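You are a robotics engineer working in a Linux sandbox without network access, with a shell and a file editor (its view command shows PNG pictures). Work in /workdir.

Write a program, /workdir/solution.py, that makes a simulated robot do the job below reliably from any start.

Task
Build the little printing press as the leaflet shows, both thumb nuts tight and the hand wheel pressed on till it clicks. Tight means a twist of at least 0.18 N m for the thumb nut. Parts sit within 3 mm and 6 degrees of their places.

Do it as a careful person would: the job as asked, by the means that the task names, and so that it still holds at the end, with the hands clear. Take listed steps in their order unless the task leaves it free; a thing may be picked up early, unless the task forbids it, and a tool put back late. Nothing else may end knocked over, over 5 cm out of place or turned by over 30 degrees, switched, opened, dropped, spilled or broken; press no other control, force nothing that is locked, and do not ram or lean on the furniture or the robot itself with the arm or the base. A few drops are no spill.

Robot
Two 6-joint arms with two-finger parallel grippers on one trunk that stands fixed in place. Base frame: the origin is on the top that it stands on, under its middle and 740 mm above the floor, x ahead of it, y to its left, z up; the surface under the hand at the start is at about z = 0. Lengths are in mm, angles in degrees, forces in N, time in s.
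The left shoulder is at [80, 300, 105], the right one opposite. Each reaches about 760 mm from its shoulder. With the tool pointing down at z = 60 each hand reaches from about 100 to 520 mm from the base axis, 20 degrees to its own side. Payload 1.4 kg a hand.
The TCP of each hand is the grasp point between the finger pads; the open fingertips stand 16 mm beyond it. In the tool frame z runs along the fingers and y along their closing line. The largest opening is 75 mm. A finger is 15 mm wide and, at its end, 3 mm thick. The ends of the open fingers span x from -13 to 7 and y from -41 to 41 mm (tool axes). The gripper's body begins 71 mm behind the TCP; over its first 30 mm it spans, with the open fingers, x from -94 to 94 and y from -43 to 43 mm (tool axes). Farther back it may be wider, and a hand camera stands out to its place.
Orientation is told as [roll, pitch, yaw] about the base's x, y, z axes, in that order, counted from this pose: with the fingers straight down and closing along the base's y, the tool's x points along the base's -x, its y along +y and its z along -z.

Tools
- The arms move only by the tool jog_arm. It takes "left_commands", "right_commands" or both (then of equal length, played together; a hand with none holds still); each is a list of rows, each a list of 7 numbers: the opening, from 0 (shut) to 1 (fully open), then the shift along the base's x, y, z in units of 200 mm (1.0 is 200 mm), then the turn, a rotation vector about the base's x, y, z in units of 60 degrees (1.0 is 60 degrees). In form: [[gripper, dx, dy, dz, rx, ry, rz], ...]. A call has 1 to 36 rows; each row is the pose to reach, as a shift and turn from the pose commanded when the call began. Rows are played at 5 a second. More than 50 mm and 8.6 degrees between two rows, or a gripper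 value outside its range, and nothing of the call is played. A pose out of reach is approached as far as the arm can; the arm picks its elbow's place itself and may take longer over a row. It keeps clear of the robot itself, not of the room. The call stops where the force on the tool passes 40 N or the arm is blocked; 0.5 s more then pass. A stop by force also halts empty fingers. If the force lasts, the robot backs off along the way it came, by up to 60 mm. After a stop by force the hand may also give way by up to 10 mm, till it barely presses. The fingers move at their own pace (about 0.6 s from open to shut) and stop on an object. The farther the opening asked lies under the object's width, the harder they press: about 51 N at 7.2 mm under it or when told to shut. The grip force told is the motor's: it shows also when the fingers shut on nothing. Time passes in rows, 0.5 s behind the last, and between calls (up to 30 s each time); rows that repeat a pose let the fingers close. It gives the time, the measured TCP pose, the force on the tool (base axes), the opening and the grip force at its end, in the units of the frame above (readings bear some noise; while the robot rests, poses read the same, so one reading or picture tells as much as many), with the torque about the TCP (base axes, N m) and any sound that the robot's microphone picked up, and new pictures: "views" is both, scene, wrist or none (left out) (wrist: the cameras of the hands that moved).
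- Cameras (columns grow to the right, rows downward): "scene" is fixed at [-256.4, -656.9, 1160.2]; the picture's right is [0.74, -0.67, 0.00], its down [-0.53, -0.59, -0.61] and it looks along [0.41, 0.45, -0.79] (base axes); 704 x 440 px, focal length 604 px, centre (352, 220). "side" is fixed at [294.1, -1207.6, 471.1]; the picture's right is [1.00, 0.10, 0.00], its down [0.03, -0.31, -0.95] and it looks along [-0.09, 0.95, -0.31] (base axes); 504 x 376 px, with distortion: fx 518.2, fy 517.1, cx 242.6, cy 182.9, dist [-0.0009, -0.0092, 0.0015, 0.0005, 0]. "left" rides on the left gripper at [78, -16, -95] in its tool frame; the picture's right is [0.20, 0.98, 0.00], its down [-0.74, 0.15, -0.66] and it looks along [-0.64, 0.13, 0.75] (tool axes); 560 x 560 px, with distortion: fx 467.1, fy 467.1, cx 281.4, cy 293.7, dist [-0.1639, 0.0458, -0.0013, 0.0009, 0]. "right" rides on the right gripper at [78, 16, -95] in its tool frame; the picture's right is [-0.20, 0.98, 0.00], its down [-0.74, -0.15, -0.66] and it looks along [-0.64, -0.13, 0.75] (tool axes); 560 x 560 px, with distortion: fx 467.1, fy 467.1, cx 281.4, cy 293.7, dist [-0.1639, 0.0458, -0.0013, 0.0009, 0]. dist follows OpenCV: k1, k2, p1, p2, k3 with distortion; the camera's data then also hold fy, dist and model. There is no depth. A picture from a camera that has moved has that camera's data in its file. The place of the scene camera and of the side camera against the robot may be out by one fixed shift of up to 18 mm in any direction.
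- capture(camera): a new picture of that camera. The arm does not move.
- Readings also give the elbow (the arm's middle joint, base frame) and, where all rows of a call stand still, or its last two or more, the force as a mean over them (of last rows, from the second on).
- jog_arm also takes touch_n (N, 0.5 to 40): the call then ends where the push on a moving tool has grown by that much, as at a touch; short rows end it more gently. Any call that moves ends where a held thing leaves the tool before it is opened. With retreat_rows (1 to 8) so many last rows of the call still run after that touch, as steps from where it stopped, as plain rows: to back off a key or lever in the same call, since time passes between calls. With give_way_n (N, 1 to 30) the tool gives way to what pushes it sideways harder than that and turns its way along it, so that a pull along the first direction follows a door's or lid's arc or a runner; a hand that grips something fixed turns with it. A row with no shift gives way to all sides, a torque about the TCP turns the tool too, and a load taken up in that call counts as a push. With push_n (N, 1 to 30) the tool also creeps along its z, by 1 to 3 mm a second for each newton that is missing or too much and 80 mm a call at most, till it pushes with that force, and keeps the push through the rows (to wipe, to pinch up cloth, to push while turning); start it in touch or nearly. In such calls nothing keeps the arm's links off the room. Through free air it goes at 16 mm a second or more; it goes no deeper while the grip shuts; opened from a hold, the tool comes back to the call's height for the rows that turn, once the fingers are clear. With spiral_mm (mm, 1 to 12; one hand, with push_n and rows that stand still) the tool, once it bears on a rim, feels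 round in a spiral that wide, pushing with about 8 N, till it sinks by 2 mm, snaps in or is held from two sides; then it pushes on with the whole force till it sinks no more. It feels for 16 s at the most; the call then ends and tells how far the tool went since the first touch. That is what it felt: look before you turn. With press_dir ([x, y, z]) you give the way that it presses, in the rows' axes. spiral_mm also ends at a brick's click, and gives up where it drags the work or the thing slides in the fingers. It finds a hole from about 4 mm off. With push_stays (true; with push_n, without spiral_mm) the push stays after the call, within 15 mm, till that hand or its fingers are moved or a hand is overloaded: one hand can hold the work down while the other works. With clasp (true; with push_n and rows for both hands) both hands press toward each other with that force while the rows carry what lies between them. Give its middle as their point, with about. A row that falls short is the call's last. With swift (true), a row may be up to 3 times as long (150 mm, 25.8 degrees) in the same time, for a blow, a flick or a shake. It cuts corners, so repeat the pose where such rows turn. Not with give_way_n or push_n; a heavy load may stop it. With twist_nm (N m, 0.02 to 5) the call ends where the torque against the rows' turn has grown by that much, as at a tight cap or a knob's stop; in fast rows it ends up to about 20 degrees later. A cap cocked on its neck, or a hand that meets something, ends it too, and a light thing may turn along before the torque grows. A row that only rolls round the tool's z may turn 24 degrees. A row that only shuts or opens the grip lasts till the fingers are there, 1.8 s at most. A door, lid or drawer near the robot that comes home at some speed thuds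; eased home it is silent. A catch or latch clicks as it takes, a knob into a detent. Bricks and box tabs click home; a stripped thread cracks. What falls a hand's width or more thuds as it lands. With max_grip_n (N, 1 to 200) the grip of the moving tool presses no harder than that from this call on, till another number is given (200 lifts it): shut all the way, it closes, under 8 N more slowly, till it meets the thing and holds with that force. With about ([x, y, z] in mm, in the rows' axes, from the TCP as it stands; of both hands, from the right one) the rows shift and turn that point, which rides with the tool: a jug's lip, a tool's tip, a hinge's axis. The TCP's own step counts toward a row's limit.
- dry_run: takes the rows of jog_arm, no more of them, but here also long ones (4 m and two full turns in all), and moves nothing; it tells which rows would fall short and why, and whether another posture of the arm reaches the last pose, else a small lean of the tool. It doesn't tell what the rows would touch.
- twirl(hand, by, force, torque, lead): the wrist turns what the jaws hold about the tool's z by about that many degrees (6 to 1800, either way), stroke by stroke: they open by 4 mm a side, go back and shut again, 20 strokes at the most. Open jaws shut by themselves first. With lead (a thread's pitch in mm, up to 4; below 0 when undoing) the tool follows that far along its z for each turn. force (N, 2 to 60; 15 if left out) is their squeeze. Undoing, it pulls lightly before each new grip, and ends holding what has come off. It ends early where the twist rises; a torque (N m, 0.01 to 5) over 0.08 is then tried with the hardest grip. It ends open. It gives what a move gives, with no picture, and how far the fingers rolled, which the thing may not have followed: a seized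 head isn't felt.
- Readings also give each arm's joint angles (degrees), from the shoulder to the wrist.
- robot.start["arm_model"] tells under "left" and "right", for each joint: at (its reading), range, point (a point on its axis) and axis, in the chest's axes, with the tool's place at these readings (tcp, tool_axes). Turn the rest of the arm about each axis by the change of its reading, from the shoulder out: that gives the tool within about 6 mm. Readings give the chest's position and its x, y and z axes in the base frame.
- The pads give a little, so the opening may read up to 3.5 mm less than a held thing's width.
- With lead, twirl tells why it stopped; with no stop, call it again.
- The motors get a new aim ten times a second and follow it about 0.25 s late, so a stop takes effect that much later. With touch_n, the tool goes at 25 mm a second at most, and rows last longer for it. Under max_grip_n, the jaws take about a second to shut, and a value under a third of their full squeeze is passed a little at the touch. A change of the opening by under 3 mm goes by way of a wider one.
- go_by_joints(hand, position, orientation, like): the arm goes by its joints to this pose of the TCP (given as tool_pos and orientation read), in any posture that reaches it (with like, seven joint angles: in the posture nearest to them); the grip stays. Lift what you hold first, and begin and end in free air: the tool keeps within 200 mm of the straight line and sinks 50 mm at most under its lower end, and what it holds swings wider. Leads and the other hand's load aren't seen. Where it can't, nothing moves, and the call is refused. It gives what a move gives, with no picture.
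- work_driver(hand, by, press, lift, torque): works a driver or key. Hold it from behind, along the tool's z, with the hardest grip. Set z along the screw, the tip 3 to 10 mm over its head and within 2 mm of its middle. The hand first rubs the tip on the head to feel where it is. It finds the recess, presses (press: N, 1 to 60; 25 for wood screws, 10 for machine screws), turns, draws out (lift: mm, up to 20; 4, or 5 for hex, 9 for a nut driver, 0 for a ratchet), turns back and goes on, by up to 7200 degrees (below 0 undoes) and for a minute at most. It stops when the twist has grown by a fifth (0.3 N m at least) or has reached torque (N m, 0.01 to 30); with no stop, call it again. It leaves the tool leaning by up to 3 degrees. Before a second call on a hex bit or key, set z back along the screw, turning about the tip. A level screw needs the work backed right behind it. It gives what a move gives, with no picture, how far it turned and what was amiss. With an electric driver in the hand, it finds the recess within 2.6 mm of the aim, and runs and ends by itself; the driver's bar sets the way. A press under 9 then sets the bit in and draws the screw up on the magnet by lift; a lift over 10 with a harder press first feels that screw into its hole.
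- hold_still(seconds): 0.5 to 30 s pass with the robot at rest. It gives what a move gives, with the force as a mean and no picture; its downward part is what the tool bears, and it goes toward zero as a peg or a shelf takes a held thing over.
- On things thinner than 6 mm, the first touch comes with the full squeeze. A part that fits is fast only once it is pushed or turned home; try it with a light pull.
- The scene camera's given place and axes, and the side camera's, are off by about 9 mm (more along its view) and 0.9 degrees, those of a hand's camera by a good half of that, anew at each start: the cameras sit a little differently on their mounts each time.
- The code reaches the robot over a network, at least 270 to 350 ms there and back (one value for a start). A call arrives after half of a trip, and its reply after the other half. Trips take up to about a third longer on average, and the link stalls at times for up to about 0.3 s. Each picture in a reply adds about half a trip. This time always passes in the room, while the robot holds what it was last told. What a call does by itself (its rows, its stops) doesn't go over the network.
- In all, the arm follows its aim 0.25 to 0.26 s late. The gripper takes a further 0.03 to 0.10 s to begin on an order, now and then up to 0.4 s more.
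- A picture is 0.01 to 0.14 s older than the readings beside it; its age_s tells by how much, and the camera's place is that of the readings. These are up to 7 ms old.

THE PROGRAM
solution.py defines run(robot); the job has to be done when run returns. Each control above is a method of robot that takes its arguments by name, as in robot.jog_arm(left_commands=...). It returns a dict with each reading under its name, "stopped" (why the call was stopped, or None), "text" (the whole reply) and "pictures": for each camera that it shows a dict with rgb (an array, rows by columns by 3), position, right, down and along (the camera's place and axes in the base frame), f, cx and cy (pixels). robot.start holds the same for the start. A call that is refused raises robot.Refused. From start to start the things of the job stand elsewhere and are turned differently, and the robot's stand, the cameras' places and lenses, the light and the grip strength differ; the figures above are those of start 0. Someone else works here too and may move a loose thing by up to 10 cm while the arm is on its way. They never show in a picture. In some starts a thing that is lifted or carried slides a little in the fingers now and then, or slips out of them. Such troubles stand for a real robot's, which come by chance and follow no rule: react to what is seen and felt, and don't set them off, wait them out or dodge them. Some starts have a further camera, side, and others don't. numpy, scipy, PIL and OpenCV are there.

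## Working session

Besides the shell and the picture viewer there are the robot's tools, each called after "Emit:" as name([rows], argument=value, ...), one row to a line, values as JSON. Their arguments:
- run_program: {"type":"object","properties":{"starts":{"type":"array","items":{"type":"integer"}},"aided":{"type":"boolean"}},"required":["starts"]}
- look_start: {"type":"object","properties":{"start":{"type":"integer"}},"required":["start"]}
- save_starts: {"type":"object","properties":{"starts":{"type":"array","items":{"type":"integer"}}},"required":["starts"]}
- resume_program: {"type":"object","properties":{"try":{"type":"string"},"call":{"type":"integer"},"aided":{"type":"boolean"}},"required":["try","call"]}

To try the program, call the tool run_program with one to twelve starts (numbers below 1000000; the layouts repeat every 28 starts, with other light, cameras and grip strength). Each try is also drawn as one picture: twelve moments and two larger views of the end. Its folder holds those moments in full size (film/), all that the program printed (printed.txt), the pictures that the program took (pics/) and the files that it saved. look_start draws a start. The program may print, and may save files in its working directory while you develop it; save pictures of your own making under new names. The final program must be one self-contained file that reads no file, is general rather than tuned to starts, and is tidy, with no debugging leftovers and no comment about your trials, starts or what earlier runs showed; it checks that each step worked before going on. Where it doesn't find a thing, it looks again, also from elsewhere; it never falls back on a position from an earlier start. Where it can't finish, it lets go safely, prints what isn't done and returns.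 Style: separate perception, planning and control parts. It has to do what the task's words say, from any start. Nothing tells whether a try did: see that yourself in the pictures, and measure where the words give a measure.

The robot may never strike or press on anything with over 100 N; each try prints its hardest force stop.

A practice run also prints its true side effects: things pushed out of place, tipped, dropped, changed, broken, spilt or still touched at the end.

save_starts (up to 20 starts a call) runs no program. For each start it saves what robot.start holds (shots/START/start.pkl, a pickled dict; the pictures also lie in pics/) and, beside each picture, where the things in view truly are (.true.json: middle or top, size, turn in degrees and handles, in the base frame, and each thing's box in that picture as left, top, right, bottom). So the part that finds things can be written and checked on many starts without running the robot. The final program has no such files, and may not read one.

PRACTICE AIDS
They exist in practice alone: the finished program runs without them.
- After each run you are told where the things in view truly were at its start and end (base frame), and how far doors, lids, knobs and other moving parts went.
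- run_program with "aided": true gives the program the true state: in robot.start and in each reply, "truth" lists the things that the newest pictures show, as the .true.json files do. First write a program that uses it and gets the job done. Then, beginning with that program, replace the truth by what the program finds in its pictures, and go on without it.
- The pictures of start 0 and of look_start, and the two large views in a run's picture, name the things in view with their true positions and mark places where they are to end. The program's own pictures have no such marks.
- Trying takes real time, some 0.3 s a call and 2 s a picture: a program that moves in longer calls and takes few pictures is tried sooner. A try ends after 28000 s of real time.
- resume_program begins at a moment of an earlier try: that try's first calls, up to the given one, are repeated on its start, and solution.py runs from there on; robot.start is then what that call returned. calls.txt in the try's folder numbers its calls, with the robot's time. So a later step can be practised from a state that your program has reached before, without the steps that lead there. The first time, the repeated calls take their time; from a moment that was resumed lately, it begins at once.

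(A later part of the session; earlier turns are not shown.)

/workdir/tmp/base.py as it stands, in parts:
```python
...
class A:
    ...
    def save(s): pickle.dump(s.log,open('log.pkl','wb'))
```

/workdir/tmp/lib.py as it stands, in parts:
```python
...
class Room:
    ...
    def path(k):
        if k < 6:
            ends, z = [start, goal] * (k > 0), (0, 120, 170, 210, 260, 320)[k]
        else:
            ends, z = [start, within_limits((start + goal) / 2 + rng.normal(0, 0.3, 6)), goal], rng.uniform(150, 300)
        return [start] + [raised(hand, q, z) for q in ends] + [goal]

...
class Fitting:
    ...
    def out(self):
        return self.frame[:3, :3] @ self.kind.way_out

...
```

Emit:
run_program(starts=[280,281,282,283,287,288,289,296,302,304,305,307], aided=false)

```text
start 280: the program ran to its end; ended at 2324 s after 892 calls; force stops 0; side effects: none; picture: runs/041_start280/film.png
truly, at the start (base frame, mm): press frame middle [300.0, 75.0, 73.0], turned -180.0 degrees; brass lower bearing middle [114.0, -2.0, 15.0], turned -21.0 degrees; white upper bearing middle [359.0, -168.0, 26.0], turned 154.0 degrees; brass lower bearing middle [302.0, 461.0, 18.0], turned 3.0 degrees; white upper bearing middle [234.0, -293.0, 26.0], turned -142.0 degrees; steel roller middle [210.0, 219.0, 22.0], turned 179.0 degrees; black rubber roller middle [205.0, -191.0, 22.0], turned 179.0 degrees; press bed middle [346.0, 365.0, 25.0], turned 92.0 degrees; red felt pad middle [359.0, 272.0, 16.0], turned -91.0 degrees; teal top bridge middle [381.0, -318.0, 18.0], turned -91.0 degrees; thumb nut middle [115.0, -92.0, 10.0], turned 51.0 degrees; thumb nut middle [322.0, -405.0, 14.0], turned 103.0 degrees; red hand wheel middle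 [256.0, -363.0, 33.0], turned -1.0 degrees; grey work board middle [396.0, 17.0, 7.0], turned -91.0 degrees; leaflet middle [554.0, 14.0, 139.0], turned -91.0 degrees; yellow t-shirt middle [351.0, -689.0, 33.0]
truly, at the end (base frame, mm): press frame middle [299.0, 75.0, 73.0], turned 180.0 degrees; brass lower bearing middle [253.0, 75.0, 42.0], turned 0.0 degrees; white upper bearing middle [253.0, 76.0, 103.0], turned 180.0 degrees; brass lower bearing middle [345.0, 75.0, 42.0], turned 180.0 degrees; white upper bearing middle [345.0, 75.0, 103.0], turned 0.0 degrees; steel roller middle [300.0, 75.0, 47.0], turned -90.0 degrees; black rubber roller middle [290.0, 76.0, 89.0], turned 89.0 degrees; press bed middle [300.0, 75.0, 74.0], turned 0.0 degrees; red felt pad middle [300.0, 76.0, 71.0], turned 180.0 degrees; teal top bridge middle [299.0, 75.0, 128.0], turned 0.0 degrees; thumb nut middle [345.0, 54.0, 140.0], turned 155.0 degrees; thumb nut middle [253.0, 96.0, 140.0], turned -122.0 degrees; red hand wheel middle [225.0, 76.0, 89.0], turned -90.0 degrees; yellow t-shirt middle [351.0, -689.0, 33.0]
The press is built.

start 281: the program ran to its end; ended at 1896 s after 726 calls; force stops 0; side effects: none; picture: runs/041_start281/film.png
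truly, at the start (base frame, mm): press frame middle [211.0, 137.0, 73.0], turned 179.0 degrees; brass lower bearing middle [334.0, 54.0, 18.0], turned 138.0 degrees; white upper bearing middle [224.0, -132.0, 26.0], turned -158.0 degrees; brass lower bearing middle [483.0, 34.0, 18.0], turned -68.0 degrees; white upper bearing middle [550.0, -228.0, 26.0], turned 146.0 degrees; steel roller middle [266.0, 316.0, 22.0], turned -179.0 degrees; black rubber roller middle [277.0, -94.0, 22.0], turned -179.0 degrees; press bed middle [355.0, 529.0, 23.0], turned -143.0 degrees; red felt pad middle [413.0, 374.0, 16.0], turned -89.0 degrees; teal top bridge middle [458.0, -215.0, 18.0], turned -89.0 degrees; thumb nut middle [401.0, 157.0, 14.0], turned -176.0 degrees; thumb nut middle [500.0, -13.0, 14.0], turned 94.0 degrees; red hand wheel middle [335.0, -264.0, 33.0], turned 1.0 degrees; grey work board middle [459.0, 121.0, 7.0], turned -89.0 degrees; yellow t-shirt middle [351.0, -539.0, 33.0]; leaflet middle [618.0, 125.0, 139.0], turned -89.0 degrees
truly, at the end (base frame, mm): press frame middle [211.0, 138.0, 73.0], turned 179.0 degrees; brass lower bearing middle [165.0, 139.0, 41.0], turned 179.0 degrees; white upper bearing middle [165.0, 138.0, 103.0], turned 179.0 degrees; brass lower bearing middle [258.0, 137.0, 42.0], turned 179.0 degrees; white upper bearing middle [257.0, 137.0, 103.0], turned 179.0 degrees; steel roller middle [212.0, 138.0, 47.0], turned 89.0 degrees; black rubber roller middle [202.0, 138.0, 89.0], turned 88.0 degrees; press bed middle [212.0, 138.0, 74.0], turned 178.0 degrees; red felt pad middle [211.0, 138.0, 71.0], turned 179.0 degrees; teal top bridge middle [211.0, 139.0, 128.0], turned 179.0 degrees; thumb nut middle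 [166.0, 160.0, 140.0], turned -163.0 degrees; thumb nut middle [257.0, 116.0, 140.0], turned 89.0 degrees; red hand wheel middle [137.0, 139.0, 89.0], turned -91.0 degrees; yellow t-shirt middle [351.0, -539.0, 33.0]; grey work board middle [460.0, 121.0, 7.0], turned -89.0 degrees
The press is built.

start 282: the program ran to its end; ended at 2096 s after 834 calls; force stops 0; side effects: none; picture: runs/041_start282/film.png
truly, at the start (base frame, mm): press frame middle [366.0, 300.0, 73.0], turned -172.0 degrees; brass lower bearing middle [257.0, 440.0, 18.0], turned 21.0 degrees; white upper bearing middle [142.0, 105.0, 26.0], turned -12.0 degrees; brass lower bearing middle [162.0, 237.0, 18.0], turned -170.0 degrees; white upper bearing middle [383.0, 105.0, 26.0], turned -141.0 degrees; steel roller middle [209.0, 459.0, 22.0], turned 180.0 degrees; black rubber roller middle [207.0, 49.0, 22.0], turned 180.0 degrees; press bed middle [430.0, 610.0, 22.0], turned -128.0 degrees; red felt pad middle [358.0, 513.0, 16.0], turned -90.0 degrees; teal top bridge middle [384.0, -77.0, 18.0], turned -90.0 degrees; thumb nut middle [182.0, 191.0, 14.0], turned -138.0 degrees; thumb nut middle [208.0, -165.0, 14.0], turned -155.0 degrees; red hand wheel middle [260.0, -123.0, 33.0], turned 0.0 degrees; yellow t-shirt middle [301.0, -489.0, 33.0]; grey work board middle [396.0, 258.0, 7.0], turned -90.0 degrees
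truly, at the end (base frame, mm): press frame middle [365.0, 300.0, 73.0], turned -172.0 degrees; brass lower bearing middle [320.0, 293.0, 42.0], turned -172.0 degrees; white upper bearing middle [411.0, 306.0, 103.0], turned -172.0 degrees; brass lower bearing middle [411.0, 306.0, 42.0], turned 8.0 degrees; white upper bearing middle [319.0, 293.0, 103.0], turned -172.0 degrees; steel roller middle [366.0, 299.0, 47.0], turned 98.0 degrees; black rubber roller middle [355.0, 298.0, 89.0], turned 98.0 degrees; press bed middle [365.0, 300.0, 74.0], turned -172.0 degrees; red felt pad middle [366.0, 299.0, 71.0], turned -172.0 degrees; teal top bridge middle [365.0, 300.0, 128.0], turned 8.0 degrees; thumb nut middle [317.0, 314.0, 140.0], turned -60.0 degrees; thumb nut middle [414.0, 285.0, 140.0], turned -127.0 degrees; red hand wheel middle [291.0, 289.0, 89.0], turned 98.0 degrees; yellow t-shirt middle [301.0, -489.0, 33.0]; grey work board middle [396.0, 258.0, 7.0], turned -90.0 degrees; leaflet middle [555.0, 257.0, 139.0], turned -90.0 degrees
The press is built.

start 283: the program ran to its end; ended at 2465 s after 962 calls; force stops 0; side effects: none; picture: runs/041_start283/film.png
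truly, at the start (base frame, mm): press frame middle [300.0, 125.0, 73.0], turned 142.0 degrees; brass lower bearing middle [145.0, 283.0, 16.0], turned 102.0 degrees; white upper bearing middle [174.0, 71.0, 26.0], turned 89.0 degrees; brass lower bearing middle [448.0, 120.0, 18.0], turned 101.0 degrees; white upper bearing middle [322.0, -244.0, 26.0], turned -102.0 degrees; steel roller middle [231.0, 293.0, 22.0], turned -177.0 degrees; black rubber roller middle [253.0, -116.0, 22.0], turned -177.0 degrees; press bed middle [370.0, 495.0, 24.0], turned 140.0 degrees; red felt pad middle [377.0, 356.0, 16.0], turned -87.0 degrees; teal top bridge middle [437.0, -232.0, 18.0], turned -87.0 degrees; thumb nut middle [397.0, -105.0, 14.0], turned -10.0 degrees; red hand wheel middle [316.0, -284.0, 33.0], turned 3.0 degrees; grey work board middle [430.0, 104.0, 7.0], turned -87.0 degrees; leaflet middle [588.0, 112.0, 139.0], turned -87.0 degrees; yellow t-shirt middle [351.0, -689.0, 33.0]
truly, at the end (base frame, mm): press frame middle [300.0, 125.0, 73.0], turned 142.0 degrees; white upper bearing middle [264.0, 153.0, 103.0], turned -38.0 degrees; brass lower bearing middle [336.0, 97.0, 42.0], turned 142.0 degrees; white upper bearing middle [336.0, 96.0, 103.0], turned -38.0 degrees; steel roller middle [301.0, 125.0, 47.0], turned -128.0 degrees; black rubber roller middle [292.0, 132.0, 89.0], turned 52.0 degrees; press bed middle [301.0, 125.0, 74.0], turned 142.0 degrees; red felt pad middle [300.0, 126.0, 71.0], turned -36.0 degrees; teal top bridge middle [299.0, 125.0, 128.0], turned 141.0 degrees; thumb nut middle [323.0, 80.0, 140.0], turned -20.0 degrees; thumb nut middle [276.0, 170.0, 140.0], turned -108.0 degrees; red hand wheel middle [241.0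, 171.0, 89.0], turned -128.0 degrees; yellow t-shirt middle [351.0, -689.0, 33.0]; grey work board middle [430.0, 104.0, 7.0], turned -87.0 degrees
Setback with the bridge: the bridge is no longer where it was.
Setback with the hand wheel: the left arm stopped: left hand out of reach, approached as far as the arm can.
Setback with the hand wheel: the left arm stopped: left hand out of reach, approached as far as the arm can.
Setback with the hand wheel: the left arm stopped: left hand out of reach, approached as far as the arm can.
The press is built.

start 287: the program ran to its end; ended at 2149 s after 821 calls; force stops 0; side effects: none; picture: runs/041_start287/film.png
truly, at the start (base frame, mm): press frame middle [320.0, 105.0, 73.0], turned 12.0 degrees; brass lower bearing middle [496.0, 245.0, 18.0], turned -23.0 degrees; white upper bearing middle [316.0, -242.0, 26.0], turned 11.0 degrees; brass lower bearing middle [406.0, 295.0, 18.0], turned 138.0 degrees; white upper bearing middle [137.0, 110.0, 20.0], turned -9.0 degrees; steel roller middle [285.0, 298.0, 22.0], turned -180.0 degrees; black rubber roller middle [285.0, -112.0, 22.0], turned 180.0 degrees; press bed middle [398.0, 519.0, 22.0], turned 66.0 degrees; red felt pad middle [433.0, 353.0, 16.0], turned -90.0 degrees; teal top bridge middle [463.0, -237.0, 18.0], turned -90.0 degrees; thumb nut middle [454.0, -347.0, 14.0], turned 153.0 degrees; thumb nut middle [359.0, -201.0, 14.0], turned -52.0 degrees; red hand wheel middle [339.0, -283.0, 33.0], turned 0.0 degrees; grey work board middle [473.0, 98.0, 7.0], turned -90.0 degrees; leaflet middle [632.0, 98.0, 139.0], turned -90.0 degrees; yellow t-shirt middle [351.0, -639.0, 33.0]
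truly, at the end (base frame, mm): press frame middle [319.0, 105.0, 73.0], turned 11.0 degrees; white upper bearing middle [274.0, 96.0, 103.0], turned 11.0 degrees; brass lower bearing middle [274.0, 96.0, 42.0], turned 11.0 degrees; white upper bearing middle [364.0, 114.0, 103.0], turned 11.0 degrees; steel roller middle [320.0, 105.0, 47.0], turned -79.0 degrees; black rubber roller middle [328.0, 107.0, 89.0], turned -79.0 degrees; press bed middle [319.0, 105.0, 74.0], turned 11.0 degrees; red felt pad middle [318.0, 104.0, 71.0], turned -169.0 degrees; teal top bridge middle [319.0, 104.0, 128.0], turned -169.0 degrees; thumb nut middle [270.0, 116.0, 140.0], turned -152.0 degrees; thumb nut middle [368.0, 93.0, 140.0], turned -60.0 degrees; red hand wheel middle [391.0, 120.0, 89.0], turned 101.0 degrees; yellow t-shirt middle [351.0, -639.0, 33.0]; grey work board middle [473.0, 98.0, 7.0], turned -90.0 degrees
The press is built.

start 288: the program ran to its end; ended at 2171 s after 842 calls; force stops 0; side effects: none; picture: runs/041_start288/film.png
truly, at the start (base frame, mm): press frame middle [386.0, 177.0, 73.0], turned -56.0 degrees; brass lower bearing middle [245.0, 217.0, 18.0], turned -42.0 degrees; white upper bearing middle [217.0, -37.0, 26.0], turned 21.0 degrees; brass lower bearing middle [444.0, 0.0, 18.0], turned -51.0 degrees; white upper bearing middle [165.0, 228.0, 20.0], turned -81.0 degrees; steel roller middle [285.0, 348.0, 22.0], turned -180.0 degrees; black rubber roller middle [285.0, -62.0, 22.0], turned 180.0 degrees; press bed middle [319.0, 541.0, 24.0], turned 62.0 degrees; red felt pad middle [433.0, 403.0, 16.0], turned -90.0 degrees; teal top bridge middle [463.0, -187.0, 18.0], turned -90.0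 degrees; thumb nut middle [205.0, 53.0, 14.0], turned -128.0 degrees; thumb nut middle [386.0, 23.0, 14.0], turned 142.0 degrees; red hand wheel middle [339.0, -233.0, 33.0], turned 0.0 degrees; grey work board middle [473.0, 148.0, 7.0], turned -90.0 degrees; leaflet middle [632.0, 148.0, 139.0], turned -90.0 degrees; yellow t-shirt middle [351.0, -589.0, 33.0]
truly, at the end (base frame, mm): press frame middle [387.0, 178.0, 73.0], turned -56.0 degrees; brass lower bearing middle [412.0, 140.0, 42.0], turned -56.0 degrees; white upper bearing middle [361.0, 215.0, 103.0], turned 124.0 degrees; brass lower bearing middle [361.0, 215.0, 42.0], turned -56.0 degrees; white upper bearing middle [412.0, 139.0, 103.0], turned 124.0 degrees; steel roller middle [387.0, 178.0, 47.0], turned 34.0 degrees; black rubber roller middle [392.0, 168.0, 89.0], turned 34.0 degrees; press bed middle [386.0, 177.0, 74.0], turned -57.0 degrees; red felt pad middle [387.0, 178.0, 71.0], turned -56.0 degrees; teal top bridge middle [387.0, 177.0, 128.0], turned -56.0 degrees; thumb nut middle [395.0, 128.0, 140.0], turned -80.0 degrees; thumb nut middle [378.0, 228.0, 140.0], turned 102.0 degrees; red hand wheel middle [428.0, 115.0, 89.0], turned 34.0 degrees; yellow t-shirt middle [351.0, -589.0, 33.0]; grey work board middle [473.0, 148.0, 7.0], turned -90.0 degrees
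Setback with the bridge: the fingers have met something on their way.
The press is built.

start 289: the program ran to its end; ended at 1953 s after 763 calls; force stops 0; side effects: none; picture: runs/041_start289/film.png
truly, at the start (base frame, mm): press frame middle [321.0, 254.0, 73.0], turned 19.0 degrees; brass lower bearing middle [233.0, 329.0, 18.0], turned 101.0 degrees; white upper bearing middle [163.0, 5.0, 26.0], turned -96.0 degrees; brass lower bearing middle [304.0, 372.0, 18.0], turned -35.0 degrees; white upper bearing middle [176.0, -260.0, 20.0], turned -99.0 degrees; steel roller middle [206.0, 488.0, 22.0], turned 2.0 degrees; black rubber roller middle [218.0, 78.0, 22.0], turned 2.0 degrees; press bed middle [190.0, 636.0, 21.0], turned 120.0 degrees; red felt pad middle [357.0, 547.0, 16.0], turned -88.0 degrees; teal top bridge middle [404.0, -42.0, 18.0], turned -88.0 degrees; thumb nut middle [488.0, -60.0, 14.0], turned -106.0 degrees; thumb nut middle [341.0, 6.0, 14.0], turned 121.0 degrees; red hand wheel middle [280.0, -92.0, 33.0], turned 2.0 degrees; grey work board middle [404.0, 293.0, 7.0], turned -88.0 degrees; leaflet middle [563.0, 297.0, 139.0], turned -88.0 degrees; yellow t-shirt middle [301.0, -489.0, 33.0]
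truly, at the end (base frame, mm): press frame middle [321.0, 254.0, 73.0], turned 19.0 degrees; brass lower bearing middle [278.0, 240.0, 42.0], turned 19.0 degrees; white upper bearing middle [365.0, 269.0, 103.0], turned 19.0 degrees; brass lower bearing middle [365.0, 269.0, 42.0], turned 18.0 degrees; white upper bearing middle [277.0, 240.0, 103.0], turned 18.0 degrees; steel roller middle [322.0, 254.0, 47.0], turned 108.0 degrees; black rubber roller middle [332.0, 258.0, 89.0], turned 109.0 degrees; press bed middle [322.0, 255.0, 74.0], turned 18.0 degrees; red felt pad middle [320.0, 253.0, 71.0], turned -161.0 degrees; teal top bridge middle [321.0, 255.0, 128.0], turned 19.0 degrees; thumb nut middle [371.0, 249.0, 140.0], turned -115.0 degrees; thumb nut middle [271.0, 259.0, 140.0], turned 60.0 degrees; red hand wheel middle [393.0, 279.0, 89.0], turned 110.0 degrees; yellow t-shirt middle [301.0, -489.0, 33.0]; grey work board middle [404.0, 293.0, 7.0], turned -88.0 degrees; leaflet middle [563.0, 297.0, 139.0], turned -88.0 degrees
Setback with the thumb nut: the fingers have met something on their way.
The press is built.

start 296: the program ran to its end; ended at 4938 s after 1641 calls; force stops 4, the hardest at 47 N; side effects: none; picture: runs/041_start296/film.png
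truly, at the start (base frame, mm): press frame middle [174.0, 188.0, 73.0], turned 177.0 degrees; brass lower bearing middle [196.0, 368.0, 18.0], turned 161.0 degrees; white upper bearing middle [414.0, 251.0, 26.0], turned -170.0 degrees; brass lower bearing middle [200.0, 460.0, 18.0], turned 48.0 degrees; white upper bearing middle [195.0, 26.0, 26.0], turned -25.0 degrees; steel roller middle [256.0, 392.0, 22.0], turned 178.0 degrees; black rubber roller middle [238.0, -18.0, 22.0], turned 178.0 degrees; press bed middle [404.0, 614.0, 22.0], turned 30.0 degrees; red felt pad middle [406.0, 441.0, 16.0], turned -92.0 degrees; teal top bridge middle [411.0, -150.0, 18.0], turned -92.0 degrees; thumb nut middle [363.0, 178.0, 14.0], turned 75.0 degrees; thumb nut middle [276.0, 236.0, 14.0], turned -40.0 degrees; red hand wheel middle [285.0, -191.0, 33.0], turned -2.0 degrees; grey work board middle [435.0, 184.0, 7.0], turned -92.0 degrees; leaflet middle [594.0, 177.0, 139.0], turned -92.0 degrees; yellow t-shirt middle [351.0, -589.0, 33.0]
truly, at the end (base frame, mm): press frame middle [150.0, 163.0, 72.0], turned -173.0 degrees; white upper bearing middle [102.0, 158.0, 99.0], turned -173.0 degrees; white upper bearing middle [194.0, 169.0, 105.0], turned 7.0 degrees; steel roller middle [150.0, 163.0, 46.0], turned 72.0 degrees; black rubber roller middle [138.0, 162.0, 87.0], turned -61.0 degrees; press bed middle [149.0, 166.0, 73.0], turned 7.0 degrees; red felt pad middle [147.0, 159.0, 70.0], turned -175.0 degrees; teal top bridge middle [147.0, 164.0, 127.0], turned 7.0 degrees; thumb nut middle [194.0, 148.0, 142.0], turned 132.0 degrees; thumb nut middle [98.0, 179.0, 136.0], turned -73.0 degrees; red hand wheel middle [74.0, 154.0, 83.0], turned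 86.0 degrees; yellow t-shirt middle [351.0, -589.0, 33.0]; grey work board middle [436.0, 184.0, 7.0], turned -92.0 degrees; leaflet middle [594.0, 178.0, 139.0], turned -92.0 degrees
Setback with the hand wheel: the right arm stopped: right hand out of reach, approached as far as the arm can.
Setback with the hand wheel: the right arm stopped: stopped in row 10 (right hand): the force on the tool passed its limit at 40 N (the readings are from after the stop); the commanded pose is now the measured one.
Setback with the hand wheel: the frame is not to be found.
Setback with the hand wheel: the frame is not to be found.
Setback with the hand wheel: the frame is not to be found.
Setback with the hand wheel: the frame is not to be found.
Setback with the hand wheel: the frame is not to be found.
Setback with the hand wheel: the frame is not to be found.
Stopped, as the hand wheel could not be built in. Not done: hand wheel.

start 302: the program ran to its end; ended at 2299 s after 916 calls; force stops 0; side effects: none; picture: runs/041_start302/film.png
truly, at the start (base frame, mm): press frame middle [387.0, 204.0, 73.0], turned -77.0 degrees; brass lower bearing middle [215.0, 16.0, 18.0], turned 109.0 degrees; white upper bearing middle [263.0, -310.0, 26.0], turned -46.0 degrees; brass lower bearing middle [202.0, 131.0, 18.0], turned 107.0 degrees; white upper bearing middle [444.0, 40.0, 26.0], turned -19.0 degrees; steel roller middle [231.0, 325.0, 22.0], turned -177.0 degrees; black rubber roller middle [252.0, -84.0, 22.0], turned -177.0 degrees; press bed middle [295.0, 587.0, 20.0], turned -29.0 degrees; red felt pad middle [376.0, 388.0, 16.0], turned -87.0 degrees; teal top bridge middle [437.0, -200.0, 18.0], turned -87.0 degrees; thumb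 nut middle [518.0, -198.0, 14.0], turned 72.0 degrees; thumb nut middle [199.0, -125.0, 14.0], turned -79.0 degrees; red hand wheel middle [315.0, -253.0, 33.0], turned 3.0 degrees; grey work board middle [429.0, 135.0, 7.0], turned -87.0 degrees; yellow t-shirt middle [351.0, -589.0, 33.0]; leaflet middle [588.0, 143.0, 139.0], turned -87.0 degrees
truly, at the end (base frame, mm): press frame middle [387.0, 205.0, 73.0], turned -77.0 degrees; brass lower bearing middle [377.0, 250.0, 42.0], turned 103.0 degrees; white upper bearing middle [397.0, 160.0, 103.0], turned 103.0 degrees; brass lower bearing middle [397.0, 160.0, 42.0], turned 104.0 degrees; white upper bearing middle [377.0, 250.0, 103.0], turned 103.0 degrees; steel roller middle [387.0, 206.0, 47.0], turned -167.0 degrees; black rubber roller middle [390.0, 195.0, 89.0], turned 13.0 degrees; press bed middle [388.0, 205.0, 74.0], turned -77.0 degrees; red felt pad middle [387.0, 206.0, 71.0], turned -77.0 degrees; teal top bridge middle [387.0, 206.0, 128.0], turned -77.0 degrees; thumb nut middle [377.0, 156.0, 140.0], turned 52.0 degrees; thumb nut middle [397.0, 255.0, 140.0], turned -14.0 degrees; red hand wheel middle [404.0, 132.0, 89.0], turned 13.0 degrees; yellow t-shirt middle [351.0, -589.0, 33.0]; grey work board middle [429.0, 135.0, 7.0], turned -87.0 degrees; leaflet middle [588.0, 144.0, 139.0], turned -87.0 degrees
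The press is built.

start 304: the program ran to its end; ended at 2202 s after 895 calls; force stops 0; side effects: none; picture: runs/041_start304/film.png
truly, at the start (base frame, mm): press frame middle [411.0, 142.0, 73.0], turned 104.0 degrees; brass lower bearing middle [284.0, 55.0, 18.0], turned 80.0 degrees; white upper bearing middle [225.0, 97.0, 26.0], turned -98.0 degrees; brass lower bearing middle [197.0, 217.0, 18.0], turned 104.0 degrees; white upper bearing middle [339.0, 20.0, 26.0], turned 109.0 degrees; steel roller middle [250.0, 368.0, 22.0], turned -178.0 degrees; black rubber roller middle [266.0, -41.0, 22.0], turned -178.0 degrees; press bed middle [295.0, 614.0, 21.0], turned -15.0 degrees; red felt pad middle [396.0, 429.0, 16.0], turned -88.0 degrees; teal top bridge middle [449.0, -159.0, 18.0], turned -88.0 degrees; thumb nut middle [198.0, 139.0, 14.0], turned 126.0 degrees; thumb nut middle [220.0, -71.0, 14.0], turned -118.0 degrees; red hand wheel middle [326.0, -211.0, 33.0], turned 2.0 degrees; grey work board middle [445.0, 176.0, 7.0], turned -88.0 degrees; leaflet middle [604.0, 182.0, 139.0], turned -88.0 degrees; yellow t-shirt middle [351.0, -589.0, 33.0]
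truly, at the end (base frame, mm): press frame middle [411.0, 142.0, 73.0], turned 104.0 degrees; brass lower bearing middle [422.0, 97.0, 42.0], turned 104.0 degrees; white upper bearing middle [400.0, 187.0, 103.0], turned -76.0 degrees; brass lower bearing middle [400.0, 187.0, 42.0], turned 104.0 degrees; white upper bearing middle [422.0, 98.0, 103.0], turned 104.0 degrees; steel roller middle [411.0, 143.0, 47.0], turned 14.0 degrees; black rubber roller middle [409.0, 152.0, 89.0], turned 13.0 degrees; press bed middle [413.0, 142.0, 74.0], turned -77.0 degrees; red felt pad middle [412.0, 144.0, 71.0], turned -76.0 degrees; teal top bridge middle [411.0, 142.0, 128.0], turned -76.0 degrees; thumb nut middle [402.0, 93.0, 140.0], turned -179.0 degrees; thumb nut middle [421.0, 192.0, 140.0], turned -108.0 degrees; red hand wheel middle [393.0, 215.0, 89.0], turned -166.0 degrees; yellow t-shirt middle [351.0, -589.0, 33.0]; grey work board middle [446.0, 176.0, 7.0], turned -88.0 degrees; leaflet middle [604.0, 182.0, 139.0], turned -88.0 degrees
Setback with the brass bearing: the left arm stopped: stopped in row 9 (left hand): the held thing left the tool; the commanded pose is now the measured one.
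Setback with the bridge: the fingers have met something on their way.
The press is built.

start 305: the program ran to its end; ended at 2475 s after 1008 calls; force stops 0; side effects: none; picture: runs/041_start305/film.png
truly, at the start (base frame, mm): press frame middle [361.0, 9.0, 73.0], turned 166.0 degrees; brass lower bearing middle [393.0, 217.0, 18.0], turned 105.0 degrees; white upper bearing middle [161.0, 200.0, 26.0], turned -118.0 degrees; brass lower bearing middle [291.0, 402.0, 18.0], turned 76.0 degrees; white upper bearing middle [487.0, -222.0, 26.0], turned 44.0 degrees; steel roller middle [236.0, 313.0, 22.0], turned 179.0 degrees; black rubber roller middle [231.0, -97.0, 22.0], turned 179.0 degrees; press bed middle [369.0, 541.0, 17.0], turned -24.0 degrees; red felt pad middle [385.0, 366.0, 16.0], turned -91.0 degrees; teal top bridge middle [407.0, -224.0, 18.0], turned -91.0 degrees; thumb nut middle [419.0, 164.0, 14.0], turned -49.0 degrees; thumb nut middle [205.0, -233.0, 14.0], turned 3.0 degrees; red hand wheel middle [282.0, -269.0, 33.0], turned -1.0 degrees; grey work board middle [422.0, 110.0, 7.0], turned -91.0 degrees; leaflet middle [580.0, 108.0, 139.0], turned -91.0 degrees; yellow t-shirt middle [301.0, -539.0, 33.0]
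truly, at the end (base frame, mm): press frame middle [359.0, 9.0, 73.0], turned 166.0 degrees; white upper bearing middle [315.0, 20.0, 103.0], turned -14.0 degrees; brass lower bearing middle [315.0, 21.0, 42.0], turned -14.0 degrees; white upper bearing middle [404.0, -3.0, 103.0], turned 166.0 degrees; steel roller middle [359.0, 9.0, 47.0], turned -104.0 degrees; black rubber roller middle [351.0, 10.0, 89.0], turned 75.0 degrees; press bed middle [360.0, 9.0, 74.0], turned -14.0 degrees; red felt pad middle [359.0, 9.0, 71.0], turned 165.0 degrees; teal top bridge middle [359.0, 9.0, 128.0], turned 166.0 degrees; thumb nut middle [320.0, 41.0, 140.0], turned -105.0 degrees; thumb nut middle [399.0, -23.0, 140.0], turned -76.0 degrees; red hand wheel middle [288.0, 26.0, 89.0], turned -104.0 degrees; yellow t-shirt middle [301.0, -539.0, 33.0]; grey work board middle [421.0, 110.0, 7.0], turned -91.0 degrees; leaflet middle [580.0, 108.0, 139.0], turned -91.0 degrees
Setback with the steel roller: the steel roller has slid too far in the fingers.
Setback with the black roller: the black roller is not in its place.
The press is built.

start 307: the program ran to its end; ended at 2000 s after 781 calls; force stops 0; side effects: none; picture: runs/041_start307/film.png
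truly, at the start (base frame, mm): press frame middle [359.0, 134.0, 73.0], turned 91.0 degrees; brass lower bearing middle [201.0, 423.0, 18.0], turned 121.0 degrees; white upper bearing middle [314.0, -256.0, 26.0], turned 56.0 degrees; brass lower bearing middle [336.0, 16.0, 18.0], turned 55.0 degrees; white upper bearing middle [513.0, -83.0, 26.0], turned -125.0 degrees; steel roller middle [269.0, 379.0, 22.0], turned 177.0 degrees; black rubber roller middle [250.0, -30.0, 22.0], turned 177.0 degrees; press bed middle [405.0, 615.0, 20.0], turned -168.0 degrees; red felt pad middle [420.0, 428.0, 16.0], turned -93.0 degrees; teal top bridge middle [422.0, -163.0, 18.0], turned -93.0 degrees; thumb nut middle [181.0, 55.0, 14.0], turned 102.0 degrees; thumb nut middle [296.0, -107.0, 14.0], turned 95.0 degrees; red hand wheel middle [296.0, -204.0, 33.0], turned -3.0 degrees; grey work board middle [448.0, 171.0, 7.0], turned -93.0 degrees; leaflet middle [606.0, 164.0, 139.0], turned -93.0 degrees; yellow t-shirt middle [351.0, -589.0, 33.0]
truly, at the end (base frame, mm): press frame middle [360.0, 134.0, 73.0], turned 91.0 degrees; brass lower bearing middle [360.0, 89.0, 42.0], turned 90.0 degrees; white upper bearing middle [360.0, 89.0, 103.0], turned 91.0 degrees; brass lower bearing middle [359.0, 181.0, 42.0], turned 91.0 degrees; white upper bearing middle [359.0, 181.0, 103.0], turned -89.0 degrees; steel roller middle [360.0, 134.0, 47.0], turned 0.0 degrees; black rubber roller middle [359.0, 146.0, 89.0], turned 0.0 degrees; press bed middle [360.0, 135.0, 74.0], turned 91.0 degrees; red felt pad middle [360.0, 135.0, 71.0], turned -89.0 degrees; teal top bridge middle [359.0, 134.0, 128.0], turned -89.0 degrees; thumb nut middle [339.0, 88.0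, 140.0], turned 150.0 degrees; thumb nut middle [380.0, 181.0, 140.0], turned 80.0 degrees; red hand wheel middle [358.0, 210.0, 89.0], turned -179.0 degrees; yellow t-shirt middle [351.0, -589.0, 33.0]; grey work board middle [448.0, 171.0, 7.0], turned -93.0 degrees; leaflet middle [607.0, 164.0, 139.0], turned -93.0 degrees
The press is built.
```

```bash
cd /workdir; ls runs/041_start296/film; ls runs/041_start296/pics | grep png | sed 's/.png//' | sort -n | awk -F_ '$1>850 && $1<1250' | tr '\n' ' '; grep -n 'go_by' runs/041_start296/calls.txt runs/041_start283/calls.txt; grep -h 'out of reach' runs/03*/dev.txt | cut -c1-150 | head; grep -c 'out of reach' runs/03*/dev.txt | grep -v ':0'
```

```text
00_0s.png
01_81s.png
02_209s.png
03_517s.png
04_889s.png
05_1217s.png
06_1673s.png
07_2288s.png
08_2982s.png
09_3688s.png
10_4336s.png
11_4938s.png
862_left 864_left 868_right 870_right 873_right 880_right 882_right 891_right 893_right 896_right 904_right 907_right 913_right 919_right 942_right 967_right 990_left 992_left 994_left 996_left 998_left 1003_right 1016_right 1025_left 1027_left 1029_left 1031_left 1033_left 1035_left 1037_left 1040_right 1042_right 1045_left 1047_left 1049_left 1051_left 1054_left 1058_right 1060_right 1063_right 1065_right 1069_left 1071_left 1073_left 1075_left 1077_left 1081_left 1084_left 1086_left 1089_left 1091_left 1093_left 1095_left 1097_left 1099_left 1101_left 1103_left 1105_left 1107_left 1109_left 1111_left 1113_left 1115_left 1117_left 1119_left 1122_left 1124_left 1126_left 1128_left 1131_left 1133_left 1137_right 1139_right 1141_right 1143_right 1147_left 1149_left 1151_left 1153_left 1155_left 1159_right 1162_left 1164_left 1166_left 1168_left 1170_left 1172_left 1176_right 1178_right 1180_right 1182_right 1186_left 1188_left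 1190_left 1192_left 1194_left 1197_left 1199_left 1201_left 1203_left 1205_left 1207_left 1209_left 1211_left 1214_left 1217_left 1219_left 1221_left 1223_left 1225_left 1227_left 1230_left 1232_left 1234_left 1236_left 1239_left 1241_left 1243_left 1245_left 1247_left [513 254/2219s]   !! the left arm stopped: left hand out of reach, approached as far as the arm can
[106 78/738s]   !! the left arm stopped: left hand out of reach, approached as far as the arm can
[724 280/3318s]   !! the left arm stopped: left hand out of reach, approached as far as the arm can
[662 221/2759s]   !! the right arm stopped: right hand out of reach, approached as far as the arm can
[662 221/2759s] PRINT Setback with the hand wheel: the right arm stopped: right hand out of reach, approached as far as the arm can.
[439 177/1818s]   !! the left arm stopped: left hand out of reach, approached as far as the arm can
[442 177/1829s] PRINT Setback with the bridge: the left arm stopped: left hand out of reach, approached as far as the arm can.
[461 179/1903s]   !! the left arm stopped: left hand out of reach, approached as far as the arm can
[464 179/1914s] PRINT Setback with the bridge: the left arm stopped: left hand out of reach, approached as far as the arm can.
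[484 182/1985s]   !! the left arm stopped: left hand out of reach, approached as far as the arm can
runs/030_start112/dev.txt:1
runs/030_start128/dev.txt:2
runs/031_start124/dev.txt:2
runs/031_start133/dev.txt:6
runs/032_start169/dev.txt:33
runs/036_start199/dev.txt:1
runs/036_start205/dev.txt:1
```

View /workdir/runs/041_start296/film.png

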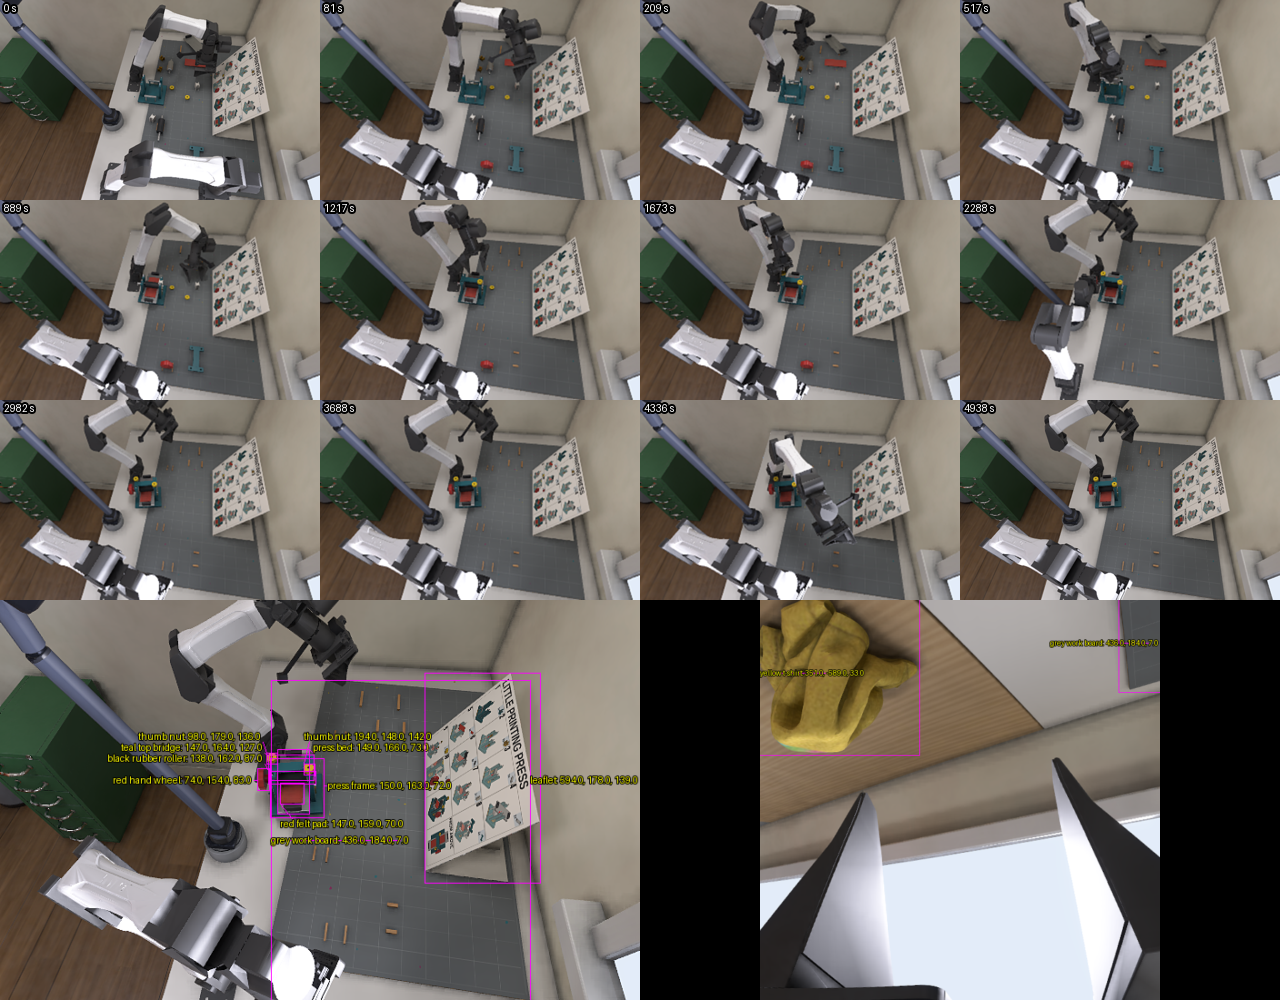

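```bash
cd /workdir && cat > tmp/seq.py <<'E'
import sys,glob,os
from PIL import Image,ImageDraw
d=glob.glob('/workdir/runs/%03d_start%s'%(int(sys.argv[1]),sys.argv[2]))[0]; a,b=int(sys.argv[3]),int(sys.argv[4])
pics=sorted((os.path.basename(p)[:-4] for p in glob.glob(d+'/pics/*.png')),key=lambda n:int(n.split('_')[0])); pics=[p for p in pics if not p.startswith('000')]
k=0; out=[]; sel=[]; last=0
for l in open(d+'/calls.txt'):
    w=l.split()
    if not w[0].isdigit(): continue
    n,t=int(w[0]),float(w[1])
    if w[3]=='capture':
        if a<=n<=b: out.append('\n[%d %.0fs %s]'%(n,t,pics[k])); sel.append((n,pics[k]))
        k+=1
    elif a<=n<=b: out.append('%.1f'%(t-last))
    last=t
print(' '.join(out))
if len(sys.argv)>5: sel=[s for s in sel if str(s[0]) in sys.argv[5:]]
sel=sel[:12]; W=Image.new('RGB',(1600,400*((len(sel)+3)//4)))
for i,(n,p) in enumerate(sel):
    m=Image.open(f'{d}/pics/{p}.png').convert('RGB').rotate(180).resize((400,400)); ImageDraw.Draw(m).text((4,4),f'{n} {p}',fill='yellow'); W.paste(m,(400*(i%4),400*(i//4)))
W.save('/workdir/tmp/a.png')
E
python3 tmp/seq.py 41 296 745 900; python3 tmp/seq.py 41 283 800 962; cat src/p10_kinematics.py | head -50; grep -n -A8 '^WHEEL' src/p16_parts.py; grep -n 'GUARD\|^MAST' src/p16_parts.py src/p15_shapes.py
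```

```text
3.5 4.0 3.5 4.0 3.4 4.5 2.7 3.9 3.5 4.1 3.8 3.8 3.5 3.9 3.5 4.0 3.6 4.1 3.4 4.1 3.0 3.9 3.6 4.0 3.9 3.8 3.9 3.9 3.5 4.1 3.5 3.9 3.5 4.0 3.4 3.9 2.4 4.0 2.7 3.9 4.3 3.8 2.7 4.9 3.6 2.1 2.0 1.7 2.8 4.8 1.8 
[796 2079s 862_left] 5.1 
[798 2084s 864_left] 4.7 4.9 1.6 
[802 2096s 868_right] 4.8 
[804 2101s 870_right] 2.8 5.6 
[807 2110s 873_right] 2.5 1.0 2.1 1.6 2.6 1.4 
[814 2121s 880_right] 8.3 
[816 2130s 882_right] 2.8 1.5 2.0 1.8 1.7 2.6 3.3 1.5 
[825 2148s 891_right] 7.0 
[827 2155s 893_right] 2.9 4.5 
[830 2163s 896_right] 2.4 1.3 2.0 1.7 2.6 1.5 
[837 2174s 904_right] 8.5 2.0 
[840 2185s 907_right] 2.4 1.2 1.3 1.4 1.2 
[846 2193s 913_right] 2.1 1.1 1.0 1.3 1.1 
[852 2200s 919_right] 2.5 2.1 2.0 2.1 3.2 2.6 2.1 2.1 2.1 3.2 2.7 2.1 2.1 2.1 3.2 2.6 2.1 2.0 2.1 3.3 2.2 1.2 
[875 2252s 942_right] 2.4 2.0 2.0 2.2 2.0 3.3 2.7 2.0 3.3 2.7 2.1 2.0 2.2 2.0 3.2 2.7 2.1 2.1 2.1 3.2 2.3 1.2 1.0 
[899 2305s 967_right] 2.4
1.8 
[801 2097s 870_right] 2.8 6.1 2.7 
[805 2109s 874_right] 2.6 1.1 1.0 2.1 1.1 1.7 2.7 
[813 2122s 882_right] 8.6 4.9 
[816 2136s 885_right] 2.9 1.3 1.3 1.1 2.0 1.9 1.8 2.6 6.4 6.2 3.1 
[828 2167s 897_left] 4.0 
[830 2171s 899_left] 2.6 4.6 
[833 2179s 902_left] 2.5 1.1 2.1 1.8 2.7 1.7 
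[840 2191s 909_left] 6.3 
[842 2198s 911_left] 2.5 1.3 
[845 2202s 914_left] 2.5 1.1 1.1 1.0 1.1 
[851 2209s 921_left] 2.7 3.5 2.2 1.5 2.3 1.5 4.7 4.3 1.7 
[861 2234s 931_right] 3.1 
[863 2237s 933_right] 5.5 5.5 
[866 2249s 936_left] 2.7 1.3 
[869 2253s 939_left] 2.5 1.0 1.1 1.1 1.1 
[875 2260s 945_left] 2.5 2.1 2.2 1.2 1.5 2.1 1.5 5.6 4.3 
[885 2284s 955_right] 3.5 
[887 2288s 957_right] 5.4 5.6 
[890 2299s 960_left] 2.5 1.5 2.1 1.5 5.3 4.4 
[897 2316s 967_right] 3.3 
[899 2320s 969_right] 5.5 5.4 
[902 2332s 973_left] 2.5 1.1 1.1 
[906 2337s 977_left] 2.3 1.2 
[909 2340s 980_left] 2.8 2.1 3.5 2.9 1.6 1.7 1.8 2.3 1.9 1.9 1.9 1.9 1.9 1.9 1.9 1.7 2.7 6.4 1.7 
[929 2385s 1000_left] 3.8 
[931 2390s 1002_left] 4.7 
[933 2395s 1004_left] 3.5 
[935 2399s 1006_left] 4.3 
[937 2403s 1008_left] 5.8 
[939 2409s 1010_left] 2.5 5.8 
[942 2418s 1013_left] 2.5 2.1 1.0 1.7 2.1 1.2 1.9 1.6 2.7 3.5 1.4 
[954 2440s 1025_left] 6.9 3.0 
[957 2450s 1029_left] 3.5 
[959 2454s 1031_left] 6.0 
[961 2461s 1033_left] 4.4
# =============================================================================
# Kinematics
# =============================================================================

SIDES = {"left": 1, "right": -1}
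LINKS = np.array([[0, 0, 0], [20, 0, 0], [0, 0, 264], [-60, 0, 245], [0, 0, 74], [0, 0, 0]], float)
JOINT_AXES = np.array([Z, Y, Y, Y, X, Z])
SPINS = np.cross(np.eye(3), JOINT_AXES[:, None])
JOINT_LIMITS = np.radians([[-140, -88, 2, -88, -88, -118], [140, 118, 175, 88, 88, 118]])
WRIST = 3
TCP_OFFSET = np.array([44.0, 0.0, 166.3])
LINK_MASSES = [(1, 1.5, (0, 0, 133)), (2, 1.0, (-71, 0, 163)), (3, 0.5, (0, 0, 55)), (4, 0.4, (0, 0, 35)),
               (5, 0.8, (5, 0, 79))]
TOOL_DOWN = np.diag([-1.0, 1.0, -1.0])
MAX_OPENING = 75.0
STIFFNESS = np.array([80, 80, 80, 10, 10, 10.0])     # of the joints, in N m per radian


def arm_base(hand):
    return np.array([59.9, 300.0 * SIDES[hand], 105.0])


def link_poses(hand, q):
    steps = np.tile(np.eye(4), (6, 1, 1))
    steps[:, :3, :3] += np.sin(q)[:, None, None] * SPINS + (1 - np.cos(q))[:, None, None] * (SPINS @ SPINS)
    steps[:, :3, 3] = LINKS
    steps[0, :3, 3] = arm_base(hand)
    return list(itertools.accumulate(steps, np.matmul))


def forward(hand, q):
    return link_poses(hand, q)[-1] @ pose(TCP_OFFSET)


def backward(hand, tool):
    """Joint angles (elbow up) for one tool pose or many; NaN where the arm is too short."""
    r = tool[..., :3, :3]
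    wrist = tool[..., :3, 3] - r @ TCP_OFFSET - arm_base(hand)
    swivel = np.arctan2(wrist[..., 1], wrist[..., 0])
    c, s = np.cos(swivel)[..., None], np.sin(swivel)[..., None]
    ahead, aside = c * r[..., 0, :] + s * r[..., 1, :], c * r[..., 1, :] - s * r[..., 0, :]
    pitch = (np.arctan2(ahead[..., 2], r[..., 2, 2]) + 0.5) % (2 * np.pi) - 0.5
    out = np.hypot(wrist[..., 0], wrist[..., 1]) - LINKS[1, 0] - LINKS[4, 2] * np.sin(pitch)
    up = wrist[..., 2] - LINKS[4, 2] * np.cos(pitch)
    upper, lower = LINKS[2, 2], np.linalg.norm(LINKS[3])
    cosine = (out ** 2 + up ** 2 - upper ** 2 - lower ** 2) / (2 * upper * lower)
    bend = np.arccos(np.where(np.abs(cosine) < 1, cosine, np.nan))
    shoulder = np.arctan2(out, up) - np.arctan2(lower * np.sin(bend), upper + lower * np.cos(bend))
    elbow = bend + np.arctan2(-LINKS[3, 0], LINKS[3, 2])
    return np.stack([swivel, shoulder, elbow, pitch - shoulder - elbow,
190:WHEEL = Kind("hand wheel", wheel_shape(), "red", [Grip((16, 0, 0), Y, 54, (8, 5)), Grip((16, 0, 20), X, 16, (7,), 2.5)],
191-             [shift(62.5, 0, 83)], entry=17, close_fit=13, sink=6, leeway=(3.5, 2.5, 2.5, 6), chocks=8, alike=SAME,
192-             round_about=X, ups=(Z, -X), way_out=X, lookalikes=(shift(32.4) @ turn(Z, 180),))
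193-STOCK = [FRAME, BRASS, BRASS, STEEL, BED, PAD, BLACK, WHITE, WHITE, BRIDGE, NUT, NUT, WHEEL]
194-SEARCH_ORDER = [(FRAME,), (BRIDGE,), (PAD,), (WHEEL,), (BRASS, NUT), (BED,), (BLACK,), (STEEL,), (WHITE,)]
195-
196-
197-def finger_solids(side):
198-    """One finger in the tool frame, as four pieces from its tip to its root."""
src/p16_parts.py:222:FOOT_GUARD = Shape([cylinder(2, 50, (-105, 10)), box(52, 116, (-105, -86))], step=50)
src/p16_parts.py:223:UPPER_ARM_GUARD = Shape([Solid([(*p, z) for z, r in ((-46, 14), (-28, 40), (0, 49), (50, 49), (85, 35))
src/p16_parts.py:225:MAST = Shape([cylinder(2, 53, (0, 55)), cylinder(2, 45, (0, 115)),
```

```bash
cd /workdir && python3 tmp/seq.py 41 296 825 1000 825 827 840 852 875 899 $(python3 tmp/seq.py 41 296 900 1000 | grep -o '^\[[0-9]*' | tr -d '[' | sed -n '1p;3p;6p;7p;8p;9p' | tr '\n' ' ') | sed -n '8,24p'
```

```text
[852 2200s 919_right] 2.5 2.1 2.0 2.1 3.2 2.6 2.1 2.1 2.1 3.2 2.7 2.1 2.1 2.1 3.2 2.6 2.1 2.0 2.1 3.3 2.2 1.2 
[875 2252s 942_right] 2.4 2.0 2.0 2.2 2.0 3.3 2.7 2.0 3.3 2.7 2.1 2.0 2.2 2.0 3.2 2.7 2.1 2.1 2.1 3.2 2.3 1.2 1.0 
[899 2305s 967_right] 2.4 2.1 3.3 2.6 2.1 2.1 2.1 2.0 3.3 2.8 1.7 1.6 1.7 2.2 1.9 2.0 1.8 1.8 1.7 2.2 6.1 3.0 
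[922 2358s 990_left] 2.0 
[924 2361s 992_left] 7.0 
[926 2368s 994_left] 2.7 
[928 2371s 996_left] 3.7 
[930 2375s 998_left] 3.9 6.6 1.1 5.5 
[935 2392s 1003_right] 2.5 1.2 2.1 1.1 1.6 2.7 1.8 1.7 1.6 1.7 1.7 
[947 2412s 1016_right] 3.5 1.5 2.2 2.4 2.3 8.2 1.0 4.6 
[956 2438s 1025_left] 3.3 
[958 2442s 1027_left] 5.5 
[960 2448s 1029_left] 3.5 
[962 2452s 1031_left] 3.1 
[964 2455s 1033_left] 3.7 
[966 2460s 1035_left] 5.3 
[968 2465s 1037_left] 5.1 7.1 
```

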